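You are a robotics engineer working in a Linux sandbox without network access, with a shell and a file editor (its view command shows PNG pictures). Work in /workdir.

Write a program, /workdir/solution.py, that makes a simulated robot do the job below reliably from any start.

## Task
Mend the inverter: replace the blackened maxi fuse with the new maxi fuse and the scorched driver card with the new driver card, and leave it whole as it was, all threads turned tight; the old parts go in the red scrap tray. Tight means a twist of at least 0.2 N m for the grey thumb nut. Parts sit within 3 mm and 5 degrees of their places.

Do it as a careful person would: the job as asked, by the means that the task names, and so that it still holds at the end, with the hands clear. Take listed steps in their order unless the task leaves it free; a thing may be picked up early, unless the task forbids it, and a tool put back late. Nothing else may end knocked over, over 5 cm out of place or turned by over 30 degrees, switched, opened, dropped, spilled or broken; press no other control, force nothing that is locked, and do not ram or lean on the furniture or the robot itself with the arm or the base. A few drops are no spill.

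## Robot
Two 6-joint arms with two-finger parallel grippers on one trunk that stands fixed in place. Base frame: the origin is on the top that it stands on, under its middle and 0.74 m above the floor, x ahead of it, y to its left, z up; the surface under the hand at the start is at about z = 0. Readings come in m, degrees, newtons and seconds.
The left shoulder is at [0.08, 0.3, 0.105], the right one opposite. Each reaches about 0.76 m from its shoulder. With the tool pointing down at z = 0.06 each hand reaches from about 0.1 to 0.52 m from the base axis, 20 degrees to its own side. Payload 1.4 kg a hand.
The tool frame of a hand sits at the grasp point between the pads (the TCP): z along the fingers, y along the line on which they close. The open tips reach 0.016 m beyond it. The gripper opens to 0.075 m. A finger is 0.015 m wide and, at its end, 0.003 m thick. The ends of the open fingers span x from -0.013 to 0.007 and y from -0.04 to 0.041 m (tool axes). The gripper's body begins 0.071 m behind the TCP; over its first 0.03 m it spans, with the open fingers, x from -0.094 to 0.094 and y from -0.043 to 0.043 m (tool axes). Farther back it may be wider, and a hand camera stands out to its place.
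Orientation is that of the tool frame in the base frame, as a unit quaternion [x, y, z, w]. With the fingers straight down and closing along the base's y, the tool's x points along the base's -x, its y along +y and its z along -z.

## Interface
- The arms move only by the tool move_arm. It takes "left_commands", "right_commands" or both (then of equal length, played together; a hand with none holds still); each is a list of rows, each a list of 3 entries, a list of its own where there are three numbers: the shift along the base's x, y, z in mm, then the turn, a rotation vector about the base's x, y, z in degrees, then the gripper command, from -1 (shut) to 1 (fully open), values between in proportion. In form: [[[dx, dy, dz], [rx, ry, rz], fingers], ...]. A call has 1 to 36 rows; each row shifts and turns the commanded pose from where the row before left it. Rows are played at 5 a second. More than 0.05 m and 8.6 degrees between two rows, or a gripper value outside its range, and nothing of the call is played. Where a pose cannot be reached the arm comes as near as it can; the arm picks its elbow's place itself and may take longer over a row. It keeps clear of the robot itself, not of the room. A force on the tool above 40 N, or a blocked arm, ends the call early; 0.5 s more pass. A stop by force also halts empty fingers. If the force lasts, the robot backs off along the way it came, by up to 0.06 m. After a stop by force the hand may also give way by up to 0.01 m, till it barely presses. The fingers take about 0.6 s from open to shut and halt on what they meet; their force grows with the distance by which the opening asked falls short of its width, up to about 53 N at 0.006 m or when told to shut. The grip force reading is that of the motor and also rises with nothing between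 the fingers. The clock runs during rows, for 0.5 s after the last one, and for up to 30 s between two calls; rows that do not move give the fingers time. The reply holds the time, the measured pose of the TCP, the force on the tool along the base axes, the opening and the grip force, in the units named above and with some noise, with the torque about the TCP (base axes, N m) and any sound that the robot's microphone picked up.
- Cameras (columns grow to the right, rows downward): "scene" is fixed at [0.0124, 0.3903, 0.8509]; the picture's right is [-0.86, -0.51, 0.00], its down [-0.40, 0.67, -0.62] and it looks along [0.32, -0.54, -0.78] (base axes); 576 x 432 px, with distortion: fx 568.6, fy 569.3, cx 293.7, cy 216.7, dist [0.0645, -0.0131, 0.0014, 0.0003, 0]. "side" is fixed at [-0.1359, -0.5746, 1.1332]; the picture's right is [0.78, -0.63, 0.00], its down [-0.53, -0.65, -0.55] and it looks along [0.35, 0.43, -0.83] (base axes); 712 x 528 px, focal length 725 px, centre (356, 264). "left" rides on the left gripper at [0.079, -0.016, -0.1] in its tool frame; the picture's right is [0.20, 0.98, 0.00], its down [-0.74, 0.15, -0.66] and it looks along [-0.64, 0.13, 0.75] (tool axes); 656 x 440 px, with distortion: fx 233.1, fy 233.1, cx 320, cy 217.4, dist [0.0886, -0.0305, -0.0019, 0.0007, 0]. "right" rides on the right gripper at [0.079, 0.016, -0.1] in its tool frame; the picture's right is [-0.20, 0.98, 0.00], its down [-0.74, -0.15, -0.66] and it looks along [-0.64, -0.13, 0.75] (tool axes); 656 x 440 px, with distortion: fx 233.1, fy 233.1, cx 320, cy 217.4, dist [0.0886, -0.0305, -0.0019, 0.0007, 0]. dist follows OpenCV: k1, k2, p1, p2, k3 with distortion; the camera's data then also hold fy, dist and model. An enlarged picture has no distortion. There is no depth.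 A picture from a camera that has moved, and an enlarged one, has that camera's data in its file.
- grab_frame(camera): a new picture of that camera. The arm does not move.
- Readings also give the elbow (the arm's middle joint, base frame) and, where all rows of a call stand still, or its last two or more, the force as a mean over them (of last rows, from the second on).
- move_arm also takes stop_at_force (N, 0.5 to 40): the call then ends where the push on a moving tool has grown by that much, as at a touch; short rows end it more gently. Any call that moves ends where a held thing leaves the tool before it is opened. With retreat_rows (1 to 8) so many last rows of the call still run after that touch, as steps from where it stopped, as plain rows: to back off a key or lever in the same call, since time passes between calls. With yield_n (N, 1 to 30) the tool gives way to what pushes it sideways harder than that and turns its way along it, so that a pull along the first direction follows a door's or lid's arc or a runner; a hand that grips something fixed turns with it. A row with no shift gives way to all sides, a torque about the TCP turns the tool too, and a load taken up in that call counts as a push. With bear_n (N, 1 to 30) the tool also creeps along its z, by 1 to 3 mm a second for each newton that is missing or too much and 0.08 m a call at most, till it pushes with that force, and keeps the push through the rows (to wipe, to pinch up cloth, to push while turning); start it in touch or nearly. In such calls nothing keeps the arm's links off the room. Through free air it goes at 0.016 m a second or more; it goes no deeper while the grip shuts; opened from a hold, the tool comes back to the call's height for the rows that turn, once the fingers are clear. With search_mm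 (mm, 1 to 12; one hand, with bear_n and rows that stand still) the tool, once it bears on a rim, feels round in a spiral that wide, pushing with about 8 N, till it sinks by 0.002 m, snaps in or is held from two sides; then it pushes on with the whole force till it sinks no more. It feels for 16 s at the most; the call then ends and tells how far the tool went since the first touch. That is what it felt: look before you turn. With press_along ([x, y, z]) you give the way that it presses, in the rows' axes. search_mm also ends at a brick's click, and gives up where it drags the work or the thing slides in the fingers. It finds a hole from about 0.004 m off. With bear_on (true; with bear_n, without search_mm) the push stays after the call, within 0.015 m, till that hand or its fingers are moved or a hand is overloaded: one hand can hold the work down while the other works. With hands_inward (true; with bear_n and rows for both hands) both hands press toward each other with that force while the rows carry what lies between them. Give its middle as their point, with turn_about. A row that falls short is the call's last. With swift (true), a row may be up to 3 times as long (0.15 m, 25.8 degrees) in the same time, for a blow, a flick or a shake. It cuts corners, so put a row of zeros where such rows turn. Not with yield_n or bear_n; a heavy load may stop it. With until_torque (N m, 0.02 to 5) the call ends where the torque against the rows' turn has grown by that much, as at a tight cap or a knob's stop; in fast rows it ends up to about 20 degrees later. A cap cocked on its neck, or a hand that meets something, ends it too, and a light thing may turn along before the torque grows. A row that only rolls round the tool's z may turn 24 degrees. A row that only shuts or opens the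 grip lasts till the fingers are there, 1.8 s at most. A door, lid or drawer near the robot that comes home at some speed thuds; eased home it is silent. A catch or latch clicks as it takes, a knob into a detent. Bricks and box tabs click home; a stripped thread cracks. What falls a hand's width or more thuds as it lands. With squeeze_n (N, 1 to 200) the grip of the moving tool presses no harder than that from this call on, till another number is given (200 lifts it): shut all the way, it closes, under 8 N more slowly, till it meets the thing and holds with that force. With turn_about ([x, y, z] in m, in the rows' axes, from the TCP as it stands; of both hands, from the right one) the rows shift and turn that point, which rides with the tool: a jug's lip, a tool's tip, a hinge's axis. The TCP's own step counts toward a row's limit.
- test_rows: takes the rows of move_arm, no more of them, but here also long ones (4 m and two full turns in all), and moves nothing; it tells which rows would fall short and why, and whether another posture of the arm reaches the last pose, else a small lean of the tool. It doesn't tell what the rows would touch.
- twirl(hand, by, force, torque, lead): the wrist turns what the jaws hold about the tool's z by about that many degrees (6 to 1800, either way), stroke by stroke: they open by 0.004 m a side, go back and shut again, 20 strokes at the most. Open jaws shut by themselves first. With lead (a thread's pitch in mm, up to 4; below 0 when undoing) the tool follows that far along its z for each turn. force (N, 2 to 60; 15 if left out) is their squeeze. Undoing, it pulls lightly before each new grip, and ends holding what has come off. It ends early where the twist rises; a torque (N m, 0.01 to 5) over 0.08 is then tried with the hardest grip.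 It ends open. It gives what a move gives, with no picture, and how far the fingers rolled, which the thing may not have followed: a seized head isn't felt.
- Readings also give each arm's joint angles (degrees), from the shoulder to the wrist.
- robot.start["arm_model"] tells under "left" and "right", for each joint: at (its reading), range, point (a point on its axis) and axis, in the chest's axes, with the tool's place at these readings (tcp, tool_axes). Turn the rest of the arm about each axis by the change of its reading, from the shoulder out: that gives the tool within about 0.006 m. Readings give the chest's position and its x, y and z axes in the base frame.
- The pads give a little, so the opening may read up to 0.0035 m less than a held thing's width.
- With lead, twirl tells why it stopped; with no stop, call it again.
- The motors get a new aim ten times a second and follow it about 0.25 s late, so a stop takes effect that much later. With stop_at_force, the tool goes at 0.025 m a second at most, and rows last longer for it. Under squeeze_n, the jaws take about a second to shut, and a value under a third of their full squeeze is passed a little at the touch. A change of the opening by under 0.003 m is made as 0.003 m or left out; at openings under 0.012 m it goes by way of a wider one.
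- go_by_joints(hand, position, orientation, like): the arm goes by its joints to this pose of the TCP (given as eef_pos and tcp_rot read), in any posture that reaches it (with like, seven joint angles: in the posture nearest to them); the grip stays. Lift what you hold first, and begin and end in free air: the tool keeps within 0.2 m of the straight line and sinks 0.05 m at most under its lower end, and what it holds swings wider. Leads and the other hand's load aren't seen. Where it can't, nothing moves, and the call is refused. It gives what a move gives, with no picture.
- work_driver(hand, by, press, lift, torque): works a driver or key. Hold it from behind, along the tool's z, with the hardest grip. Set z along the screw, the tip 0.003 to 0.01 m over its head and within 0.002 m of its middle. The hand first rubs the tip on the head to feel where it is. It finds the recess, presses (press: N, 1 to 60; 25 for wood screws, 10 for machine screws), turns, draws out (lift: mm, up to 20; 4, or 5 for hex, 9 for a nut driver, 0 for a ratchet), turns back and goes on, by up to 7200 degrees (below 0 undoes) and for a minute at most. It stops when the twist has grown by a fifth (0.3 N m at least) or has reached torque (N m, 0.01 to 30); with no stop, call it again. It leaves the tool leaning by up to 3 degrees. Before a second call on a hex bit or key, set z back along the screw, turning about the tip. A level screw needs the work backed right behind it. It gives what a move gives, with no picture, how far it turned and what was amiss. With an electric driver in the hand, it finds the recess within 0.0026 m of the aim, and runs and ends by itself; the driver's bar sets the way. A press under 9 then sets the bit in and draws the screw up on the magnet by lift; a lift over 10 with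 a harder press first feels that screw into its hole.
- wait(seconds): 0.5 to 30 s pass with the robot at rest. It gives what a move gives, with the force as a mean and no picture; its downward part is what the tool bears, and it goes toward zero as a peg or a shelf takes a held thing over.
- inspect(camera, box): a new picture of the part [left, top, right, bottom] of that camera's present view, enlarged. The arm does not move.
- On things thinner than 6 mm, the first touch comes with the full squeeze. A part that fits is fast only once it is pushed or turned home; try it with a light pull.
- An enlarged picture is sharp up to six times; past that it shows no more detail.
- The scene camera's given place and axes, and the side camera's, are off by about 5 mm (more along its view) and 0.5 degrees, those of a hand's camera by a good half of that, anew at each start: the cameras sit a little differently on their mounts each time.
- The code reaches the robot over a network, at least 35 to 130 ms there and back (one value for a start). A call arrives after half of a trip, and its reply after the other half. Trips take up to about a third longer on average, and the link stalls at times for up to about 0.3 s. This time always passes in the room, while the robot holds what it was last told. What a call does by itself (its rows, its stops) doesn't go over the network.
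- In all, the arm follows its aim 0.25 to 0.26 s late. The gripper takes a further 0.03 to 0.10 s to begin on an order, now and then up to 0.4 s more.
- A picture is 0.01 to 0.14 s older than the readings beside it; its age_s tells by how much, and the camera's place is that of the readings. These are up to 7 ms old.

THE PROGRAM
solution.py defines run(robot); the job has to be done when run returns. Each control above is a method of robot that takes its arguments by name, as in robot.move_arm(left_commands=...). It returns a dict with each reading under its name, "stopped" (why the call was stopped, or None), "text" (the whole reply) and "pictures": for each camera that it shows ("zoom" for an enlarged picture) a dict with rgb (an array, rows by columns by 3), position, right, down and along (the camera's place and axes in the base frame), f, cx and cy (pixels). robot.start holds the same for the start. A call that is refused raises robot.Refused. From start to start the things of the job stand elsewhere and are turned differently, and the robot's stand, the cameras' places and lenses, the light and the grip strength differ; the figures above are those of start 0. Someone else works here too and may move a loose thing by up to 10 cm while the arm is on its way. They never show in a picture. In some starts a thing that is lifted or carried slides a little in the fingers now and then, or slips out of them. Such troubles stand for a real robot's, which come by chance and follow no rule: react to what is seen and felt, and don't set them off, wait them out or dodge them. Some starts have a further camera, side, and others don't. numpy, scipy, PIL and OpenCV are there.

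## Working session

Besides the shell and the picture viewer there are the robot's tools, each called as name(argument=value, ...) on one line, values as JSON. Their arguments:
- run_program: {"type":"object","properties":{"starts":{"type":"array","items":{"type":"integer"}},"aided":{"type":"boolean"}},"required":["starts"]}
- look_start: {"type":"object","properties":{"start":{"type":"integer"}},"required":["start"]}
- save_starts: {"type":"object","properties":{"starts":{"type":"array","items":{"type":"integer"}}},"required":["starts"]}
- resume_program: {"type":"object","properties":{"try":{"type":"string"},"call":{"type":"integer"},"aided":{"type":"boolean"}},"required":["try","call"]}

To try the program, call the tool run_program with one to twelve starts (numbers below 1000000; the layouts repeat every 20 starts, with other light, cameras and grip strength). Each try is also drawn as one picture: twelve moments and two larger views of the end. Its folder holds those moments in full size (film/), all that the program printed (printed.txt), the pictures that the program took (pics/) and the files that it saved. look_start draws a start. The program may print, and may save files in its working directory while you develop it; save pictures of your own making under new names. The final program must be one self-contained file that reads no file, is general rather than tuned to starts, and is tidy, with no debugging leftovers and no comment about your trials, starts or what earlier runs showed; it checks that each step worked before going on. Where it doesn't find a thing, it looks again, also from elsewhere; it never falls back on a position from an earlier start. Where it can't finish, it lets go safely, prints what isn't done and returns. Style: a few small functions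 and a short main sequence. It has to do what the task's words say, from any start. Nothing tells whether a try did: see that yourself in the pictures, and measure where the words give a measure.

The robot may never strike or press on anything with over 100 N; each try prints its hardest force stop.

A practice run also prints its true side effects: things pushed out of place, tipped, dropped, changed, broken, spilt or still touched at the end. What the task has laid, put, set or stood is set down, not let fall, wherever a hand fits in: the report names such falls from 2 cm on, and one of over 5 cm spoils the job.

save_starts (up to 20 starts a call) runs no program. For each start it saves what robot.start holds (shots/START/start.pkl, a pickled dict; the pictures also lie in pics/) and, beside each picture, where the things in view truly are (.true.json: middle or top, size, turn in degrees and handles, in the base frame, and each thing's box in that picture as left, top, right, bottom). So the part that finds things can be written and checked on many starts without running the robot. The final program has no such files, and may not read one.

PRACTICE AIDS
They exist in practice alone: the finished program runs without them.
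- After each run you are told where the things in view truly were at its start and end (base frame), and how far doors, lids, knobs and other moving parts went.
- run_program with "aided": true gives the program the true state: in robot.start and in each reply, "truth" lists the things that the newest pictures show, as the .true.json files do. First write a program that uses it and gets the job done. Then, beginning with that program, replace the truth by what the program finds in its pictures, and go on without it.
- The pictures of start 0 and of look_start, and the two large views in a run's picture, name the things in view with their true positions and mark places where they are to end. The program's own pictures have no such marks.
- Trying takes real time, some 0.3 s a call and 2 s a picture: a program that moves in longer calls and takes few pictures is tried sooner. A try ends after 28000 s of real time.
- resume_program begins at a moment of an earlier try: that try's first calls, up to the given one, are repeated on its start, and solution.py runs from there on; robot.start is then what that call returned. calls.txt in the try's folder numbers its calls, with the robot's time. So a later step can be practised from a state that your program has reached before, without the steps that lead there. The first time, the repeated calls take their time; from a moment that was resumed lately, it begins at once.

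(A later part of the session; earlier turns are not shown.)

View /tmp/m.png

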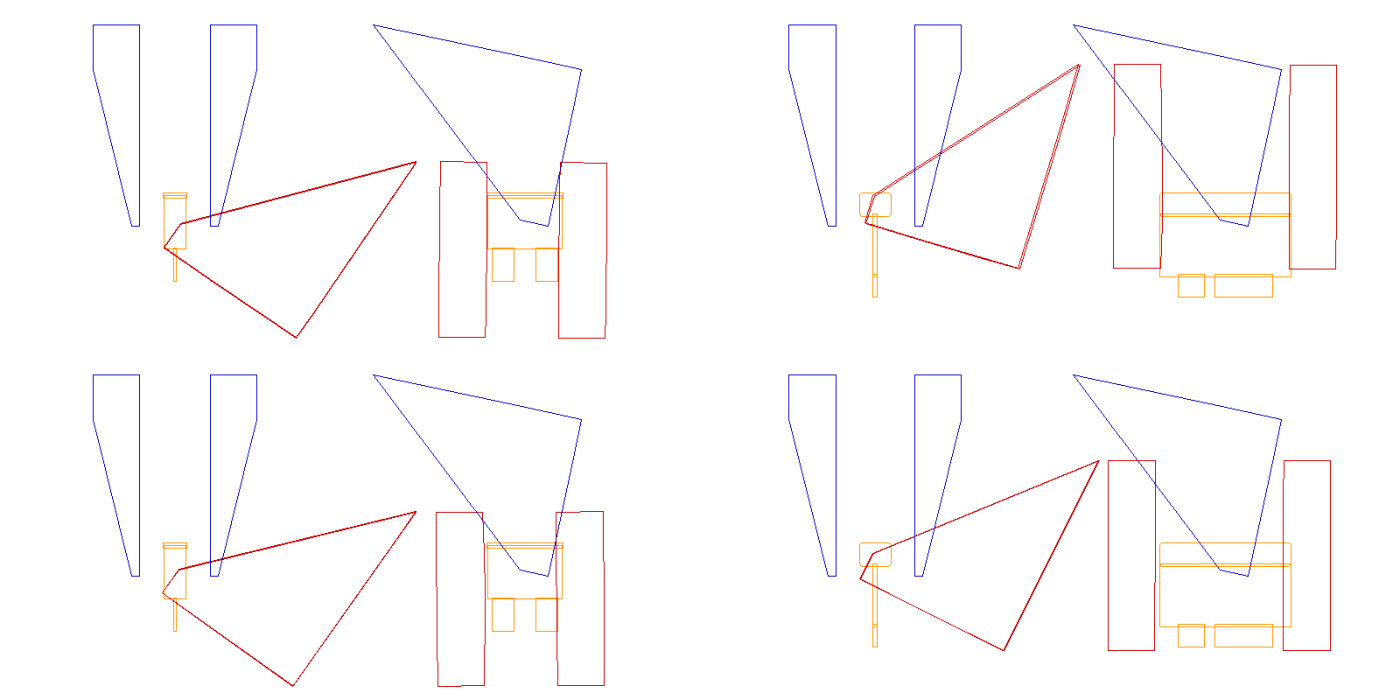

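```bash
cd /workdir && wc -l dev/core.py dev/things.py dev/job.py dev/dbg.py && cat dev/core.py
```

```text
  734 dev/core.py
  182 dev/things.py
  799 dev/job.py
  114 dev/dbg.py
 1829 total
import contextlib
import functools
import itertools

import cv2
import numpy as np
from scipy.optimize import least_squares
from scipy.spatial import ConvexHull
from scipy.spatial.transform import Rotation

# ---------------------------------------------------------------- geometry (mm, degrees)

X, Y, Z = np.eye(3)


def turn(vector):
    return cv2.Rodrigues(np.radians(np.array(vector, float)))[0]


def angles(rotation):
    return np.degrees(Rotation.from_matrix(rotation).as_rotvec())


def pose(place=(0, 0, 0), rotation=np.eye(3)):
    result = np.eye(4)
    result[:3, :3], result[:3, 3] = rotation, place
    return result


def twist(six):
    return pose(six[:3], turn(six[3:]))


def untwist(frame):
    return np.r_[frame[:3, 3], angles(frame[:3, :3])]


def inv(frame):
    return pose(-frame[:3, :3].T @ frame[:3, 3], frame[:3, :3].T)


def apply(frame, points):
    return np.asarray(points, float) @ frame[:3, :3].T + frame[:3, 3]


def shifted(frame, by):
    return pose(frame[:3, 3] + by, frame[:3, :3])


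def tool(place, yaw=0, pitch=0):
    """Fingers down with the camera behind them, leaned forward by pitch, then headed along yaw."""
    return pose(place, turn(Z * yaw) @ turn(Y * (180 - pitch)))


def heading(vector):
    return np.degrees(np.arctan2(vector[1], vector[0]))


def wrap(angle, period=360):
    return (angle + period / 2) % period - period / 2


norm = np.linalg.norm

# ---------------------------------------------------------------- the arm's kinematics

LOW = np.array([-148, -88, 2, -88, 2, -118.])
HIGH = np.array([173, 118, 175, 88, 178, 118.])
UPPER_ARM, FOREARM, WRIST, TOOL = 264., np.array([245., 0, 60]), 74., np.array([44, 0, 166.4])
DEAD_BAND = np.outer([-1, 1], [.38, .8, .65, .52, .6, .6])
PLAY = np.array([.17, .04, .03, .06, .1, .14])
STIFFNESS = np.radians([80, 80, 80, 10, 10, 10])
SAFE = 138
APEX = np.array([7., 0, 13])


def forward(side, q):
    """Tool pose in the frame of the arm's foot; side is 1 for the right arm and -1 for the left."""
    rotation = turn(Z * side * q[0])
    place = rotation @ (20 * X)
    for pitch, link in ((q[1], UPPER_ARM * Z), (q[2] - 90, FOREARM), (q[3], WRIST * X)):
        rotation = rotation @ turn(Y * pitch)
        place = place + rotation @ link
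    rotation = rotation @ turn(Z * side * (90 - q[4])) @ turn(X * side * q[5]) @ turn(Y * 90)
    return pose(place + rotation @ TOOL, rotation)


def inverse(side, frame):
    """Joint angles for a tool pose; beyond the arm's length the elbow is put outside its range."""
    wrist = apply(frame, -TOOL)
    yaw = heading(wrist)
    local = turn(-Z * yaw) @ frame[:3, :3]
    pitch = np.degrees(np.arctan2(-local[2, 2], local[0, 2]))
    bend = np.degrees(np.arcsin(np.clip(local[1, 2], -1, 1)))
    joint = np.array([norm(wrist[:2]) - 20, 0, wrist[2]]) - turn(Y * pitch) @ (WRIST * X)
    cosine = (UPPER_ARM ** 2 + joint @ joint - FOREARM @ FOREARM) / (2 * UPPER_ARM * norm(joint))
    shoulder = np.degrees(np.arctan2(joint[0], joint[2]) - np.arccos(np.clip(cosine, -1, 1)))
    fore = joint - turn(Y * shoulder) @ (UPPER_ARM * Z)
    slope = np.degrees(np.arctan2(FOREARM[2], FOREARM[0]) - np.arctan2(fore[2], fore[0]))
    rest = (turn(Y * pitch) @ turn(Z * bend)).T @ local
    elbow = slope - shoulder + 90 - 1000 * max(0, abs(cosine) - 1)
    return np.array([side * yaw, shoulder, elbow, wrap(pitch - slope), 90 - side * bend, side * heading(rest[1:, 1])])


def margin(q):
    return min((q - LOW).min(), (HIGH - q).min())

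# ---------------------------------------------------------------- pictures


class Picture:
    def __init__(self, data, gains=1):
        self.rgb = np.float32(data['rgb'] * gains)
        self.size = np.array(self.rgb.shape[1::-1])
        self.focal = np.array([data['f'], data.get('fy', data['f'])])
        self.centre = np.array([data['cx'], data['cy']])
        self.dist = np.array(data.get('dist', np.zeros(5)), float)
        axes = Rotation.from_matrix(np.array([data['right'], data['down'], data['along']]).T)
        self.frame = pose(1000 * np.array(data['position']), axes.as_matrix())

    def pixels(self, local):
        depth = np.maximum(local[..., 2], 1e-3)
        x, y = np.clip(local[..., 0] / depth, -3, 3), np.clip(local[..., 1] / depth, -3, 3)
        k1, k2, p1, p2 = self.dist[:4]
        r = np.minimum(x * x + y * y, 3)
        k = 1 + k1 * r + k2 * r * r
        return np.stack([x * k + 2 * p1 * x * y + p2 * (r + 2 * x * x),
                         y * k + 2 * p2 * x * y + p1 * (r + 2 * y * y)], -1) * self.focal + self.centre

    def project(self, points):
        return self.pixels(apply(inv(self.frame), points))

    def inside(self, pixels, border=3):
        return ((pixels > border) & (pixels < self.size - 1 - border)).all(-1)

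    def rays(self, pixels):
        flat = (np.reshape(pixels, (-1, 1, 2)).astype(float) - self.centre) / self.focal
        flat = cv2.undistortPoints(flat, np.eye(3), self.dist)[:, 0]
        return np.c_[flat, np.ones(len(flat))]

    def on_level(self, pixels, height):
        rays = self.rays(pixels) @ self.frame[:3, :3].T
        return self.frame[:3, 3] + rays * ((height - self.frame[2, 3]) / rays[:, 2])[:, None]


def sample(image, pixels):
    if not pixels.size:
        return np.zeros(pixels.shape[:2] + image.shape[2:])
    return cv2.remap(image, np.float32(pixels), None, cv2.INTER_LINEAR)


def blur(image, sigma):
    return cv2.GaussianBlur(image, (0, 0), sigma)


def white_balance(colours, usual):
    """Gains that give the middling one of some colours its usual tint."""
    colours = np.reshape(colours, (-1, 3)) + 1.
    return usual / np.median(colours / colours[:, 1:2], 0)

# ---------------------------------------------------------------- fitting wire models to pictures


def line(start, end, step=2., trim=0.):
    """Points along a line, each with the line's direction."""
    start, end = np.array(start, float), np.array(end, float)
    length = norm(end - start)
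    count = max(1, int((length - 2 * trim) / step))
    along = trim + (np.arange(count) + .5) * (length - 2 * trim) / count
    return np.c_[start + along[:, None] * (end - start) / length, np.tile((end - start) / length, (count, 1))]


def rectangle(x0, x1, y0, y1, z, step=2., trim=0.):
    corners = [(x0, y0, z), (x1, y0, z), (x1, y1, z), (x0, y1, z)]
    return np.vstack([line(corners[k - 1], corners[k], step, trim) for k in range(4)])


def circle(centre, radius, count=24):
    angle = np.arange(count) * 2 * np.pi / count
    return np.c_[centre + radius * np.c_[np.cos(angle), np.sin(angle), 0 * angle],
                 -np.sin(angle), np.cos(angle), 0 * angle]


def outline(picture, view, wires):
    """Where the wires fall in the picture, their normals there, and which are in view."""
    local = apply(view, wires[:, :3])
    pixels = picture.pixels(local)
    along = picture.pixels(local + .3 * wires[:, 3:6] @ view[:3, :3].T) - pixels
    along /= norm(along, axis=1, keepdims=True) + 1e-9
    seen = picture.inside(pixels) & (local[:, 2] > 20) & (norm(local[:, :2], axis=1) < 1.7 * local[:, 2])
    return pixels, along[:, ::-1] * [-1, 1], seen


def peaks(profile, offsets, least):
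    """Offset of each row's best peak, nearer ones preferred, and whether it is strong enough."""
    rows = np.arange(len(profile))
    best = np.argmax(profile * (1 - .4 * abs(offsets) / offsets[-1]), 1)
    inner = np.clip(best, 2, len(offsets) - 3)
    before, peak, after = profile[rows, inner - 2], profile[rows, inner], profile[rows, inner + 2]
    fine = np.clip((before - after) / np.minimum(before - 2 * peak + after, -1e-6), -2, 2)
    return offsets[inner] + fine * (offsets[1] - offsets[0]), (best == inner) & (peak > least) & (before * after > 0)


def fit(picture, start, spread, match, reaches, noise=.5, change=np.zeros(6)):
    """Refine a model's pose in the camera frame. spread is the covariance of a twist in the model's axes.

    match(view, reach) gives model points, the pixels that they were found at, and the normals there.
    Returns the twist, its covariance and the number of points that agree.
    """
    prior = np.linalg.inv(spread)
    for reach in reaches:
        points, found, normals = match(start @ twist(change), reach)
        scale = max(reach / 5, noise)
        for _ in range(4):
            view = start @ twist(change)
            local = apply(view, points)
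            pixels = picture.pixels(local)
            miss = ((pixels - found) * normals).sum(1)
            pull = ((picture.pixels(local + .01 * view[:3, :3].T[:, None]) - pixels) * normals).sum(2).T / .01
            slopes = np.c_[pull @ turn(change[3:]).T, np.radians(np.cross(points, pull))]
            weights = 1 / (scale * (1 + (miss / scale) ** 2)) ** 2
            information = slopes.T @ (slopes * weights[:, None]) + prior
            change = change - np.linalg.solve(information, slopes.T @ (weights * miss) + prior @ change)
    return change, np.linalg.inv(information), int((abs(miss) < 1.5 * scale).sum())


BOARD_LINES = np.vstack(
    [rectangle(*sides, 8, 4, 6) for sides in ((-110, 210, -380, 380), (-80, 56, 142, 348), (86, 190, 167, 323),
                                             (-20, 84, -287, -143), (-79, -45, -273, -137))]
    + [circle((118, y, 8), 15) for y in (-84, -28, 28, 84)])


def painted_lines(picture):
    """How much each pixel looks like a light line on the blue board."""
    smooth = blur(picture.rgb, .6)
    width = 2 * int(picture.focal[0] / 75) + 1
    ground = cv2.morphologyEx(smooth, cv2.MORPH_OPEN, np.ones((width, width), np.uint8))
    red, green, blue = ground.transpose(2, 0, 1) + 1
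    board = (red < .93 * green) & (red > .5 * green) & (blue > .98 * green) & (blue < 1.35 * green) & (green > 45)
    return (smooth[..., 0] - red + 1) / (green + 20) * cv2.dilate(board.astype(np.uint8), None)


def match_board(picture, lines, origin):
    wires = BOARD_LINES.copy()
    wires[:, :3], wires[:, 3:] = apply(origin, wires[:, :3]), wires[:, 3:] @ origin[:3, :3].T
    border = (abs(BOARD_LINES[:, 0] - 50) == 160) | (abs(BOARD_LINES[:, 1]) == 380)

    def match(view, reach):
        pixels, normals, seen = outline(picture, view, wires)
        aside = picture.pixels(apply(view, wires[:, :3] + np.cross(wires[:, 3:], origin[:3, 2]))) - pixels
        if reach < 4:
            seen &= abs((aside * normals).sum(1)) > np.where(border, .75, .35)
        offsets = np.arange(-reach, reach + .1, .5)
        offset, strong = peaks(sample(lines, pixels[:, None] + normals[:, None] * offsets[:, None]), offsets, .07)
        return wires[seen & strong, :3], (pixels + normals * offset[:, None])[seen & strong], normals[seen & strong]
    return match


def likely_turns(picture, lines, span):
    """Turns of the camera that lay the board's lines best on those in the picture."""
    nearness = np.exp(-cv2.distanceTransform((lines < .12).astype(np.uint8), cv2.DIST_L2, 3) ** 2 / 18)
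    view = inv(picture.frame)
    local = apply(view, BOARD_LINES[outline(picture, view, BOARD_LINES)[2], :3][::3])
    steps = np.arange(-span, span + .1)
    turns = Rotation.from_rotvec(np.stack(np.meshgrid(steps, steps, steps[::2]), -1).reshape(-1, 3), degrees=True)
    score = sample(nearness, picture.pixels(local @ turns.as_matrix())).sum(1)
    return [pose(rotation=turns[k].as_matrix()) for k in np.argsort(-score)[:6]]


def plan_view(picture, image, xs, ys, height):
    """An image of a picture's size, laid flat on a level; its rows run along x and its columns along y."""
    return sample(image, picture.project(np.stack(np.broadcast_arrays(xs[:, None], ys, height), -1)))


def find_board(picture):
    """The board's level pose as a fixed camera has it, and the number of points that agree."""
    lines, xs, ys = painted_lines(picture), np.arange(-100, 900, 4), np.arange(-800, 900, 4)
    seen = blur(np.minimum(plan_view(picture, lines, xs, ys, 8), .2), 1)
    seen, found = seen - blur(seen, 4), []
    for yaw in range(-45, 46):
        cells = np.round(BOARD_LINES[:, :3] @ turn(Z * yaw).T / 4).astype(int)[:, :2]
        low = cells.min(0)
        pattern = np.zeros(cells.max(0) - low + 1, np.float32)
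        pattern[tuple((cells - low).T)] = 1
        _, score, _, (column, row) = cv2.minMaxLoc(cv2.matchTemplate(seen, pattern, cv2.TM_CCORR))
        found.append((score, yaw, xs[row] - 4 * low[0], ys[column] - 4 * low[1]))
    _, yaw, x, y = max(found)
    board = pose((x, y, 0), turn(Z * yaw))
    change, _, count = fit(picture, inv(picture.frame) @ board, np.diag(np.square([10, 10, 6, .6, .6, 2])),
                           match_board(picture, lines, np.eye(4)), (6, 4, 3, 2))
    board = board @ twist(change)
    return pose(board[:3, 3] * (X + Y), turn(Z * heading(board[:3, 0]))), count


def tinted(picture, hues, least):
    """Mask of the pixels whose hue lies in a range and whose saturation is above least."""
    hue, saturation, value = cv2.cvtColor(blur(picture.rgb, .7), cv2.COLOR_RGB2HSV).transpose(2, 0, 1)
    return ((hue - hues[0]) % 360 < hues[1] - hues[0]) & (saturation > least) & (value > 30)


def patches(picture, mask, height):
    """The patches of a mask, each as the points of its rim on a level, the largest first."""
    rims = cv2.findContours(mask.astype(np.uint8), cv2.RETR_EXTERNAL, cv2.CHAIN_APPROX_NONE)[0]
    rims = [picture.on_level(rim, height)[:, :2].astype(np.float32) for rim in rims
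            if len(rim) > 12 and (picture.rays(rim) @ picture.frame[2, :3]).max() < -.2]
    return sorted(rims, key=cv2.contourArea, reverse=True)

# ---------------------------------------------------------------- keeping clear


class Solid:
    """The convex hull of some points."""

    def __init__(self, points):
        self.points, self.hull = points, ConvexHull(points)
        planes = np.unique(self.hull.equations.round(4), axis=0)
        self.normals, self.offsets = planes[:, :3].T, planes[:, 3]

    def distance(self, points):
        return (points @ self.normals + self.offsets).max(-1)

    def hides(self, points, eye):
        slopes = (eye - points) @ self.normals + 1e-9
        crossings = -(points @ self.normals + self.offsets + .05) / slopes
        return np.where(slopes < 0, crossings, 0).max(1) < np.where(slopes > 0, crossings, 1).min(1)

    def wires(self, step):
        """Points along the edges, each with the edge's direction and the normals of the faces beside it."""
        faces, normals, wires = self.hull.simplices, self.hull.equations[:, :3], []
        for one, others in enumerate(self.hull.neighbors):
            for other in others[(others > one) & (normals[others] @ normals[one] < .999)]:
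                points = line(*self.points[np.intersect1d(faces[one], faces[other])], step)
                wires.append(np.c_[points, np.tile(np.r_[normals[one], normals[other]], (len(points), 1))])
        return np.vstack(wires)


def block(x, y, top, bottom, radius=0., bevel=0.):
< truncated lines 344-454 >
...last), *self.band)
            slack = np.clip(slack + 3 * (q - last), -PLAY, PLAY)
            result.append(q + slack + lead)
            last = q
        return result

    def play(self, commands, rest=2, first=0, **options):
        """Send joint commands as rows of the tool's pose; returns why the arm stopped early, if it did."""
        still = [[0, 0, 0], [0, 0, 0], self.grip]
        rows, before, scale = [still] * first, forward(self.side, self.command), 3 if options.get('swift') else 1
        for self.command in np.clip(np.reshape(commands, (-1, 6)), LOW + .5, HIGH - .5):
            after = forward(self.side, self.command)
            shift, rotation = after[:3, 3] - before[:3, 3], angles(after[:3, :3] @ before[:3, :3].T)
            parts = int(max(norm(shift) / 48, norm(rotation) / 8.4) / scale) + 1
            rows += [[(shift / parts).tolist(), (rotation / parts).tolist(), self.grip]] * parts
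            before = after
        rows += [still] * rest
        for begin in range(0, len(rows), 36):
            self.read(self.robot.move_arm(**{self.name + '_commands': rows[begin:begin + 36]}, **options))
            stopped = self.reply['stopped'] or 'out of reach' in self.reply['text']
            slipped = self.load and self.width < self.span - 2.5
            if stopped or slipped:
                self.relax()
            if slipped:
                thing, self.load = self.load, None
                thing.lost = True
                raise Failed(f'the {thing.name} has slipped from the fingers')
            if stopped:
                return stopped

    def relax(self):
        """Make the arm's command the pose that it has."""
        q, reading = self.q, self.foot @ forward(self.side, self.q)
        try:
            self.read(self.robot.go_by_joints(hand=self.name, position=(reading[:3, 3] / 1000).tolist(),
                                              orientation=Rotation.from_matrix(reading[:3, :3]).as_quat().tolist()))
            self.command = q
        except self.robot.Refused:
            if self.reply['stopped'] or 'out of reach' in self.reply['text']:
                self.command = q
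            else:
                self.let_up()

    def levers(self, q):
        """How far the tool goes for a degree of each joint."""
        links = [self.true(q + unit)[:3, 3] - self.true(q - unit)[:3, 3] for unit in np.eye(6)]
        return np.array(links) / 2 / (1 - PLAY)[:, None]

    def strain(self, q, force):
        """How far the command has to lie beyond the joint angles q for the tool to push with a force."""
        return np.degrees(self.levers(q)) @ force / 1000 / STIFFNESS

    def follow(self, path, force=None, **options):
        """Follow a path of joint angles, bearing on something with a force if one is given."""
        strains = [0 if force is None else self.strain(q, force) for q in path]
        if self.play([command + strain for command, strain in zip(self.commands(path), strains)], **options):
            self.barred += self.aim
            raise Failed(f'the {self.name} arm was stopped on its way')

    def push(self, force, path=(), **options):
        """Follow a path, and then press with a force."""
        links = path[-1] if len(path) else self.q - self.slack
        strain = self.strain(links, force)
        *commands, last = self.commands([*path, links + np.clip(strain, -.1, .1)])
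        return self.play(commands + [last + strain], **options)

    def let_up(self):
        """Stop pressing."""
        self.play(self.q + self.band.mean(0), rest=1)

    def bearing(self, place):
        return heading(place - self.placed[:3, 3])

    def eased(self, frame):
        """A tool pose leaned outward as little as the wrist's range asks for."""
        across = turn(Z * self.bearing(frame[:3, 3])) @ Y
        for _ in range(12):
            q = self.joints(frame)
            excess = 8 if q[2] < LOW[2] else min(q[3] - HIGH[3] + 3.5, 16) / 2
            if excess < .1:
                break
            frame = pose(frame[:3, 3], turn(-across * excess) @ frame[:3, :3])
        return frame

    def room(self, frame):
        return margin(self.joints(frame))

    def shape(self, frame, width):
        """Points on the hand and on the wrist's motor, which stands out from it."""
        wrist = apply(frame, -TOOL)
        across = turn(Z * self.bearing(wrist)) @ Y
        out = np.cross(frame[:3, 2], across) / norm(np.cross(frame[:3, 2], across))
        motor = np.array([(x, y, z) for x in (-25, 10, 45) for y in (-35, 0, 35) for z in (60, 100)])
        return np.vstack([apply(frame, np.vstack(hand_shape(width))), wrist + motor @ [np.cross(out, across), across, out]])

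    def solids(self, frame, width):
        return [Solid(apply(frame, points)) for points in hand_shape(width)]

    def fingers(self, frame, width=None):
        return [apply(frame, finger(width or self.width, side, (16, 8, -8, -30, -45))) for side in (-1, 1)]

    def links(self, q):
        """The arm's column and upper arm, in the frame of its foot."""
        shoulder = pose(rotation=turn(Z * self.side * q[0])) @ pose(20 * X, turn(Y * q[1]))
        return Rod(np.array([-105 * Z, 10 * Z]), 45), Rod(apply(shoulder, [0 * Z, UPPER_ARM * Z]), 57)

    def clearance(self, frame, width, obstacles):
        """The gap between the hand at a pose and the obstacles or the robot itself, which keeps its distance unasked."""
        q, points, other = self.joints(frame), self.shape(frame, width), self.other
        read = apply(forward(self.side, q), np.vstack(hand_shape(75)))
        trunk = [Rod(apply(self.base, [-40 * Z, 25 * Z]), 60), Rod(apply(self.base, [0 * Z, 75 * Z]), 46),
                 Rod(apply(self.base, [(0, 0, 90), (-170, 0, 600)]), 28)]
        return min(*(link.distance(read).min() for link in self.links(q)),
                   *(link.distance(apply(inv(other.foot) @ self.foot, read)).min() for link in other.links(other.q)),
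                   *(obstacle.distance(points).min() for obstacle in trunk + obstacles))

    def best(self, options, obstacles, enough=8.):
        """Of options (cost, opening, poses, ...), the one in reach with the most clearance for its cost, and its merit."""
        def price(option):
            return option[0] + 8 * sum(norm(untwist(inv(frame) @ option[2][0])) < 15 for frame in self.barred)

        merit, chosen = -np.inf, None
        for option in sorted(options, key=price):
            cost, width, frames = price(option), *option[1:3]
            if enough - cost > merit and min(map(self.room, frames)) > 3:
                gap = min(self.clearance(frame, width, obstacles) for frame in frames)
                if gap > 0 and min(gap, enough) - cost > merit:
                    merit, chosen = min(gap, enough) - cost, option
        return chosen, merit

    def choose(self, options, obstacles, enough=8.):
        chosen, _ = self.best(options, obstacles, enough)
        if chosen is None:
            raise Failed(f'the {self.name} hand has no room')
        self.aim = [chosen[2][0]]
        return chosen[1:]

    def swing(self, frame, step=7.):
        """Travel through free air, joint by joint but without sinking on the way."""
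        frame, start, height = self.eased(frame), self.q - self.slack, self.place[2]
        goal = np.clip(self.joints(frame), LOW + 2, HIGH - 2)
        count = int(max(abs(goal - start)[:5].max(), abs(goal - start)[5] / 2, norm(frame[:3, 3] - self.place) / 5) / step) + 1
        path = []
        for part in np.arange(1, count + 1) / count:
            between = self.true(start + part * (goal - start))
            between[2, 3] = max(between[2, 3], height + part * (frame[2, 3] - height))
            path.append(self.joints(self.eased(between)))
        self.follow(path[:-1] + [goal], swift=True)

    def glide(self, frame, step=10., **options):
        """Move in a straight line, by about step mm a row."""
        start = self.true()
        shift, rotation = frame[:3, 3] - start[:3, 3], angles(frame[:3, :3] @ start[:3, :3].T)
        count = int(max(norm(shift), 2 * norm(rotation)) / step) + 1
        frames = [pose(start[:3, 3] + part * shift, turn(part * rotation) @ start[:3, :3])
                  for part in np.arange(1, count + 1) / count]
        self.follow([self.joints(self.eased(frame)) for frame in frames], **options)

    def rise(self, height, step=15.):
        if self.place[2] < height - 5:
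            self.glide(shifted(self.true(), Z * (height - self.place[2])), step, rest=0)

    def travel(self, frame, height=SAFE):
        """Go up, over and down to a pose."""
        self.rise(height)
        self.swing(shifted(frame, Z * max(0, height - frame[2, 3])))
        if frame[2, 3] < height:
            self.glide(frame, 15)

    def settle(self, frame, within=.6, square=.7):
        """Come to rest at a pose in free air, learning on the way how far each joint trails its command."""
        frame = self.eased(frame)
        for _ in range(7):
            before, links, miss = self.q, self.q - self.slack, frame[:3, 3] - self.place
            if norm(angles(frame[:3, :3] @ self.true()[:3, :3].T)) > square:
                change = self.joints(frame) - links
            elif norm(miss) > within:
                levers = self.levers(self.q)[:3]
                change = np.r_[np.linalg.solve(levers.T, miss), 0, 0, 0]
                change[:3] *= abs(change[:3]) * norm(levers, axis=1) > .25
            else:
                return True
            self.follow([links + change])
            lag = self.command - self.q + .1 * np.sign(change) * (abs(self.q - before) < .02)
            self.band = np.clip(np.where([change < -.02, change > .02], lag, self.band), DEAD_BAND - 1.2, DEAD_BAND + 1.2)
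        return False

    def opening(self, width):
        """Set the opening that the next rows ask for."""
        self.grip = float(np.clip(width / 37.5 - 1, -1, 1))

    def jaws(self, width):
        self.opening(width)
        self.play([], rest=1)

    # ---- seeing

    def picture(self, box=None):
        reply = self.robot.grab_frame(camera=self.name) if box is None else self.robot.inspect(camera=self.name, box=box)
        picture = Picture(next(iter(reply['pictures'].values())), self.gains)
        picture.frame = self.true() @ self.mount
        return picture

    def zoom(self, point, radius):
        """An enlarged picture of what lies within radius of a point."""
        self.lens.frame = self.true() @ self.mount
        half = np.clip(radius * self.lens.focal[0] / apply(inv(self.lens.frame), point)[2], 36, 215)
        half = half * self.lens.size / self.lens.size[1]
        middle = np.clip(self.lens.project(point), half, self.lens.size - half)
        return self.picture([int(value) for value in np.r_[middle - half, middle + half]])

    def balance(self):
        """Take the camera's colour cast from the board."""
        picture = self.picture()
        colours = plan_view(picture, picture.rgb, np.arange(-100, 200, 6), np.arange(-370, 371, 6), 8)
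        red, green, blue = colours.transpose(2, 0, 1)
        bare = (.45 * blue < red) & (red < 1.05 * blue) & (green > .7 * np.percentile(green[green > 0], 80))
        self.gains = self.gains * white_balance(colours[bare], (.8, 1, 1.1))

    def learn(self, change, covariance, slopes):
        """Take in a tool twist that a picture gave."""
        spread = slopes @ self.doubt @ slopes.T
        gain = self.doubt @ slopes.T @ np.linalg.inv(spread)
        wanted = self.true() @ twist(change)
        for _ in range(3):
            self.errors = self.errors + gain @ untwist(inv(self.true()) @ wanted)
        self.doubt = self.doubt - gain @ (spread - covariance) @ gain.T
        self.bring_load()

    def slopes(self):
        back = inv(self.true())
        return np.stack([untwist(back @ self.true(errors=self.errors + .01 * unit)) for unit in np.eye(24)], 1) / .01

    def locate(self):
        """Find the hand's true pose from the board's lines; whether enough of them are in view."""
        picture, slopes = self.picture(), self.slopes()
        lines, spread = painted_lines(picture), slopes @ self.doubt @ slopes.T
        starts = [np.eye(4)] + (likely_turns(picture, lines, 8) if spread[3:, 3:].trace() > 2 else [])
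        fits = []
        for start in starts:
            frame = picture.frame @ start @ inv(self.mount)
            change, covariance, count = fit(picture, inv(self.mount), spread, match_board(picture, lines, inv(frame)),
                                            (8, 5, 3, 2))
            fits.append((count, frame @ inv(twist(change)), covariance))
        self.count, frame, covariance = max(fits, key=lambda entry: entry[0])
        self.surprise = untwist(inv(self.true()) @ frame)
        if self.count > 80:
            self.learn(self.surprise, covariance, slopes)
        return self.count > 80

    def fingertips(self):
        """Rays from the camera to the two fingertips."""
        picture = self.picture([232, 140, 408, 258])
        bright, found = blur(picture.rgb, .8).max(2), []
        for side in (-1, 1):
            x, y = picture.pixels(apply(inv(self.mount), [5, side * (self.width / 2 + 1), 16])).astype(int)
            left, top = max(x - 45, 0), max(y - 45, 0)
            patch = bright[top:y + 45, left:x + 45]
            dark = patch < .6 * np.percentile(patch, 4) + .4 * min(np.percentile(patch[:15], 20), 2.5 * np.percentile(patch, 4))
            dark = cv2.morphologyEx(dark.astype(np.uint8), cv2.MORPH_OPEN, cv2.getStructuringElement(cv2.MORPH_ELLIPSE, (5, 5)))
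            _, labels, stats, _ = cv2.connectedComponentsWithStats(dark)
            rows, columns = np.nonzero(labels == 1 + stats[1:, 4].argmax())
            widths = np.bincount(rows)
            share = np.clip(150 - np.cumsum(widths) + widths, 0, widths) / np.maximum(widths, 1)
            found.append([np.average(columns, weights=share[rows]) + left, np.average(rows, weights=share[rows]) + top])
        return picture.rays(np.array(found))[:, :2]

    def calibrate(self):
        """Find where the camera sits on the hand, from its view of the fingertips over the bare board."""
        views = []
        for width in (75, 50, 25):
            self.jaws(width)
            views.append((self.width, self.fingertips()))

        def mount(five):
            return pose(self.mount[:3, 3] + five[:3], turn([five[3], 0, five[4]]) @ self.mount[:3, :3])

        def misses(five):
            tips = np.array([apply(inv(mount(five)), APEX + np.outer([-1, 1], Y) * (width / 2 + 1.57)) for width, _ in views])
            return np.r_[140 * (tips[..., :2] / tips[..., 2:] - [rays for _, rays in views]).ravel(), .03 * five[3:]]

        result = least_squares(misses, np.zeros(5))
        self.cal = np.r_[result.x, abs(result.fun).max()]
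        if abs(result.fun).max() > .4:
            return False
        self.mount = mount(result.x)
        return True
```

```bash
cd /workdir && sed -n 342,456p dev/core.py; cat dev/things.py
```

```text
def box(middle, half, top):
    return Solid(block(*half, top, -100) + (*middle[:2], 0))


class Rod:
    def __init__(self, ends, radius):
        self.start, self.axis, self.radius = ends[0], ends[1] - ends[0], radius

    def distance(self, points):
        along = np.clip((points - self.start) @ self.axis / (self.axis @ self.axis), 0, 1)
        return norm(points - self.start - along[:, None] * self.axis, axis=1) - self.radius


def finger(width, side, levels):
    """Points on a finger at some levels along the tool's z."""
    points = []
    for z in levels:
        back, thick = np.interp(-z, [-16, 30, 45, 49], [4, 51, 74, 95]), np.interp(-z, [-16, 8, 55], [3, 6, 21])
        points += [(x, side * (width / 2 + y), z) for x in np.linspace(-back, 7, 2 + int(back / 12)) for y in (0, thick)]
    return np.array(points)


@functools.lru_cache
def hand_shape(width):
    """Points on each finger, the body, the camera, its stalk and the motor, in the tool's frame."""
    def grid(*axes):
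        return np.array(list(itertools.product(*axes)), float)

    return [*(finger(width, side, np.r_[16:-50:-8.125, -63]) for side in (-1, 1)),
            grid((-94, -69, -44, -18, 7), (-43, -22, 0, 22, 43), (-66, -88)), grid((66, 98), (-30, 0, 30), (-126, -94)),
            grid(range(-10, 70, 12), (-5, 5), (-120, -112)), grid((-90, -44, -14), (-30, 0, 30), range(-112, -240, -28))]

# ---------------------------------------------------------------- a hand


class Failed(Exception):
    """A step that did not work."""


class Hand:
    """One arm, moved by true poses in the inverter's frame.

    The motors' readings are mapped to true poses by a Kalman filter that each picture of the board updates. Its
    state is the joints' offsets, a twist at the foot, a twist at the tool, and a local twist that fades with travel.
    """
    SPREAD = np.r_[[2.5] * 6, 10, 10, 5, 1, 1, 1.5, 3, 3, 4, .5, .5, .5, 1.2, 1.2, 1.2, .25, .25, .25]

    def __init__(self, robot, name):
        self.robot, self.name, self.side = robot, name, 1 if name == 'right' else -1
        self.foot = pose((60, -300 * self.side, 105))
        self.placed, self.other, self.load, self.held, self.span = self.foot, None, None, None, 0
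        self.errors, self.doubt = np.zeros(24), np.diag(self.SPREAD ** 2)
        self.band, self.slack, self.grip, self.q = DEAD_BAND, np.zeros(6), 1., None
        self.aim, self.barred, self.gains = [], [], np.ones(3)
        self.read(robot.start)
        self.command = self.q
        self.lens = Picture(robot.start['pictures'][name])
        self.mount = inv(self.foot @ forward(self.side, self.q)) @ self.lens.frame

    def read(self, reply):
        self.reply = reply
        reading = pose(1000 * np.array(reply[self.name + '_eef_pos']),
                       Rotation.from_quat(reply[self.name + '_tcp_rot']).as_matrix())
        before, self.q = self.q, inverse(self.side, inv(self.foot) @ reading)
        self.width = 1000 * reply[self.name + '_width']
        self.force = np.array(reply[self.name + '_wrist_force'])
        self.torque = np.array(reply[self.name + '_ft_torque'])
        self.squeeze = reply[self.name + '_finger_force']
        if before is not None:
            self.slack = np.clip(self.slack + self.q - before, -PLAY, PLAY)
            keep = np.r_[np.ones(18), np.full(6, np.exp(-norm(self.q - before) / 120))]
            self.errors = self.errors * keep
            self.band = DEAD_BAND + (self.band - DEAD_BAND) * keep[-1]
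            self.doubt = self.doubt * np.outer(keep, keep) + np.diag((1 - keep ** 2) * self.SPREAD ** 2)
        self.bring_load()

    def bring_load(self):
        if self.load:
            self.load.frame = self.true() @ self.held

    def true(self, q=None, errors=None):
        q, errors = self.q if q is None else q, self.errors if errors is None else errors
        arm = forward(self.side, q - np.clip(self.slack + q - self.q, -PLAY, PLAY) + errors[:6])
        return self.placed @ twist(errors[6:12]) @ arm @ twist(errors[12:18] + errors[18:])

    def joints(self, frame):
        """Motor angles for a true pose, before the gears' play."""
        arm = inv(self.placed @ twist(self.errors[6:12])) @ frame @ inv(twist(self.errors[12:18] + self.errors[18:]))
        return inverse(self.side, arm) - self.errors[:6]

    @property
    def base(self):
        return self.placed @ inv(self.foot)

    @property
    def place(self):
        return self.true()[:3, 3]

    # ---- moving

    def commands(self, path):
        """Commands that draw the joints along a path, each leading by the joint's play and dead band."""
        lead, slack, last, result = self.command - self.q, self.slack, self.q - self.slack, []
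        for q in path:
            lead = np.clip(lead + 15 * (q - last), *self.band)
            slack = np.clip(slack + 3 * (q - last), -PLAY, PLAY)
            result.append(q + slack + lead)
            last = q
        return result

    def play(self, commands, rest=2, first=0, **options):
        """Send joint commands as rows of the tool's pose; returns why the arm stopped early, if it did."""
        still = [[0, 0, 0], [0, 0, 0], self.grip]

# ---------------------------------------------------------------- the things


class Thing:
    """A loose thing. Its frame is at the middle of its top, and has the inverter's axes where it belongs.

    body lists the blocks that have its colour, trim the other blocks, and marks the wires of what is drawn on it.
    It comes to rest with one of its tilts about y, and with its middle at height over the ground.
    A knurled thing departs from its blocks by that many mm, and is told by the outline of its colour alone.
    """

    def __init__(self, name, colour, seat, height, tilts, step, body, trim=(), marks=(), knurl=0.):
        self.name, self.colour, self.seat, self.height, self.tilts = name, colour, pose(seat), height, tilts
        self.knurl, self.lost = knurl, False
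        self.body, self.trim = [Solid(points) for points in body], [Solid(points) for points in trim]
        wires = [solid.wires(step) for solid in self.body + self.trim] + [np.c_[mark, 0 * mark] for mark in marks]
        self.wires = np.vstack(wires)
        self.coloured = np.arange(len(self.wires)) < sum(map(len, wires[:len(body)]))
        self.size, self.middle = np.ptp(self.wires[:, :3], axis=0), Z * np.vstack(body)[:, 2].min() / 2
        self.frame = self.seat

    @property
    def place(self):
        return apply(self.frame, self.middle)

    @property
    def seated(self):
        return norm(self.place - apply(self.seat, self.middle)) < 4

    @property
    def over_seat(self):
        return norm((self.place - self.seat[:3, 3])[:2]) < 8

    def lowest(self, frame):
        return apply(frame, self.wires[:, :3])[:, 2].min()

    def distance(self, points):
        return np.min([solid.distance(apply(inv(self.frame), points)) for solid in self.body + self.trim], 0)

    def silhouette(self, picture, view, solids=None):
        shape = np.zeros(picture.rgb.shape[:2], np.float32)
        for solid in self.body if solids is None else solids:
            cv2.fillConvexPoly(shape, cv2.convexHull(np.int32(16 * picture.pixels(apply(view, solid.points)))), 1, shift=4)
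        return shape

    def visible(self, eye, screens):
        """Which wires show as edges from a point."""
        points, one, other = self.wires[:, :3], self.wires[:, 6:9], self.wires[:, 9:]
        facing = np.c_[((eye - points) * one).sum(1), ((eye - points) * other).sum(1)] >= 0
        shown = np.where((one * other).sum(1) < .75, facing.any(1), facing[:, 0] != facing[:, 1])
        for solid in (*self.body, *self.trim, *screens):
            shown[shown] = ~solid.hides(points[shown], eye)
        return shown

    def match(self, picture, frame, spread, starts, screens=()):
        """Fit the wires to a picture from several starting poses; returns the best pose and how well it agrees."""
        view, smooth = inv(picture.frame) @ frame, np.log(blur(picture.rgb, 1) + 30)
        colour = blur(self.colour(picture).astype(np.float32), 1)
        in_the_open = 1 - cv2.dilate(self.silhouette(picture, view, screens), np.ones((15, 15)))
        noise = max(1, self.knurl * picture.focal[0] / view[2, 3])

        def edges(view, reach):
            shown = self.visible(inv(view)[:3, 3], screens)
            pixels, normals, seen = outline(picture, view, self.wires[shown])
            offsets = np.arange(-reach, reach + .1, .5)
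            across = pixels[:, None] + normals[:, None] * offsets[:, None]
            if reach > 10 or self.knurl:
                inner = sample(self.silhouette(picture, view), pixels[:, None] + normals[:, None] * [[-2], [2]])
                side = (inner[:, 1] - inner[:, 0]).round() * self.coloured[shown]
                profile, seen = np.gradient(sample(colour, across), axis=1) * side[:, None], seen & (side != 0)
            else:
                profile = 2 * np.minimum(norm(np.gradient(sample(smooth, across), axis=1), axis=2), 1)
            (offset, strong), edges.total = peaks(profile, offsets, .06), seen.sum()
            return self.wires[shown][seen & strong, :3], (pixels + normals * offset[:, None])[seen & strong], normals[seen & strong]

        def attempt(start, reaches):
            change, _, count = fit(picture, view, np.diag(np.square(spread)), edges, np.maximum(reaches, round(3 * noise)), noise,
                                   untwist(inv(frame) @ start))
            shape = self.silhouette(picture, view @ twist(change))
            stray = (colour * in_the_open * (cv2.dilate(shape, np.ones((31, 31))) - cv2.dilate(shape, None))).sum() / (shape.sum() + 1)
            fill = ((colour * in_the_open * shape).sum() + 30) / ((in_the_open * shape).sum() + 30)
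            agreement = count / max(edges.total, 20) * (fill if self.knurl else min(1, 4 * fill))
            return agreement - .003 * ((change / spread) ** 2).sum(), stray, frame @ twist(change)

        score, stray, found = max((attempt(start, reaches) for start in starts for reaches in ((24, 12, 6, 4, 3), (8, 6, 4, 3))),
                                  key=lambda entry: entry[0] - 2 * entry[1])
        return found, score - min(2 * stray, .25)

    def track(self, picture, frame, spread, fingers=(), tries=10):
        """The pose at which the thing is seen near an expected one, and how well the picture agrees."""
        screens, starts = [Solid(apply(inv(frame), points)) for points in fingers], [frame]
        hidden = self.silhouette(picture, inv(picture.frame) @ frame, screens)
        colour = np.pad(((self.colour(picture) - np.float32(.3)) * (1 - hidden))[::2, ::2], 100)
        for change in np.random.default_rng(0).uniform(-1.5, 1.5, (tries, 6)) * spread:
            away = apply(frame, self.middle) - picture.frame[:3, 3]
            start = shifted(frame @ twist(change * [0, 0, 0, 1, 1, 1]), away * (frame[:3, :3] @ change[:3] @ away) / (away @ away))
            view = inv(picture.frame) @ start
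            shape = blur(self.silhouette(picture, view), 3)[::2, ::2]
            shift = 2 * np.array(cv2.minMaxLoc(cv2.matchTemplate(colour, shape, cv2.TM_CCORR))[3]) - 200
            starts.append(shifted(start, picture.frame[:3, :2] @ (shift * apply(view, self.middle)[2] / picture.focal)))
        return self.match(picture, frame, np.array(spread), starts, screens)

    def laid(self, place, yaw, tilt):
        return pose(place, turn(Z * yaw) @ turn(Y * tilt)) @ pose(-self.middle)

    def lying(self, picture, near, screens=()):
        """The pose at which the thing rests under the patch of its colour near a place, and how well that agrees."""
        _, labels, stats, centres = cv2.connectedComponentsWithStats(self.colour(picture).astype(np.uint8))
        if len(stats) < 2:
            return self.frame, 0
        area = self.silhouette(picture, inv(picture.frame) @ self.laid(near, 0, self.tilts[0])).sum() + 1
        best = 1 + (abs(np.log(stats[1:, 4] / area)) + norm(centres[1:] - picture.project(near), axis=1) / area ** .5 / 3).argmin()
        patch, middle, found = labels == best, resting(picture, centres[best], self.height), []
        for tilt, first in itertools.product(self.tilts, (0, 180) if self.tilts[0] else (-90,)):
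            frame = min((self.laid(middle, yaw, tilt) for yaw in range(first, first + 180, 6)),
                        key=lambda frame: abs(self.silhouette(picture, inv(picture.frame) @ frame) - patch).sum())
            found.append(self.track(picture, frame, [6, 8, 8, 8, 4, 4] if tilt else [15, 15, 6, 3, 3, 6], screens, 3))
        frame, score = max(found, key=lambda entry: entry[1])
        middle = apply(frame, self.middle)
        return shifted(frame, resting(picture, picture.project(middle), self.height) - middle), score


def ground(place):
    """Height of the board or the table under something that lies at a place."""
    return float(np.interp(max(abs(place[0] - 50) - 165, abs(place[1]) - 385), [0, 20], [8, 0]))


def resting(picture, pixel, height):
    """The point at a pixel that lies a height above the ground."""
    return picture.on_level(pixel, ground(picture.on_level(pixel, height + 4)[0]) + height)[0]


def hue(low, high, least):
    return lambda picture: tinted(picture, (low, high), least)


def card_green(picture):
    """Both of the card's greens, or only that of its head where the inverter's own circuit board fills the view."""
    mask = tinted(picture, (95, 165), .33)
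    return mask if mask.mean() < .2 else tinted(picture, (95, 134), .33)


def grey(picture):
    red, green, blue = blur(picture.rgb, 1).transpose(2, 0, 1) + 1
    mask = (red > .82 * blue) & (red < 1.15 * blue) & (red > .85 * green)
    return cv2.morphologyEx(mask.astype(np.uint8), cv2.MORPH_OPEN, cv2.getStructuringElement(cv2.MORPH_ELLIPSE, (2 * int(picture.focal[0] / 110) + 1,) * 2))


def prism(radius, top, bottom):
    return np.vstack([circle((0, 0, z), radius, 20)[:, :3] for z in (top, bottom)])


def maxi_fuse(name, colour):
    return Thing(name, colour, (-23.5, 30, 54), 4.4, [-90], 1, [block(4.48, 14.6, 0, -2), block(4.17, 14.24, -1, -21.45)],
                 [block(.4, 4.13, -21, -33.85) + y * Y for y in (-8.34, 8.34)],
                 [rectangle(-1.45, 1.45, y - 1.27, y + 1.27, .6, .6) for y in (-11.12, 11.12)])


def driver_card(name, colour):
    return Thing(name, colour, (-21.5, -24, 61), 4.2, [-80, 80], 1, [block(6, 25, 0, -9, 1.8, .9), block(.85, 25, -8, -32)],
                 [block(.8, half, -31, -39.8) + y * Y for y, half in ((-13, 5), (7, 11))])


def socket(seat, x, y, slots):
    return Thing('socket', lambda picture: ~tinted(picture, (95, 185), .3), seat, 8, [0], 1, [block(x, y, 0, 17 - seat[2])], [],
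                 [rectangle(-half_x, half_x, middle - half_y, middle + half_y, 0, 1) for middle, half_x, half_y in slots])


STUDS = [(x, y) for y in (86, -86) for x in (-51, 51)]
PINS = [(0, -62), (0, 62)]
FUSE, OLD_FUSE = maxi_fuse('new fuse', hue(10, 40, .25)), maxi_fuse('old fuse', hue(-20, 35, .2))
CARD, OLD_CARD = driver_card('new card', card_green), driver_card('old card', hue(0, 70, .3))
COVER = Thing('cover', hue(205, 240, .58), (0, 0, 104), 37, [0], 3, [block(60, 95, -24, -74, 3)], [block(8, 43, 0, -10)],
              [circle((*stud, -24), 3.5, 12) for stud in STUDS])
GUARD = Thing('guard', hue(20, 85, .11), (0, 0, 75), 14, [0], 2, [block(44, 70, -9, -12, 6), block(7, 21, 0, -10, 3)], [],
              [circle((*pin, -9), 2.8, 12) for pin in PINS])
NUTS = [Thing('nut', grey, (*stud, 97), 12, [0], 1, [prism(12.6, 0, -10)], [prism(6.5, -9, -17)], knurl=.6) for stud in STUDS]
TRAY = Thing('tray', hue(-15, 12, .5), (0, 0, -99), 12.5, [0], 3, [block(65, 45, 0, -25, 12)])
SOCKETS = {FUSE: socket((-23.5, 30, 32.7), 8.15, 18.5, [(y, .75, 4.4) for y in (-8.3, 8.3)]),
           CARD: socket((-21.5, -24, 29), 4.5, 24, [(-13, 1.1, 5.35), (7, 1.1, 11.3)])}
THINGS = [FUSE, CARD, OLD_FUSE, OLD_CARD, COVER, GUARD, TRAY, *NUTS]
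```

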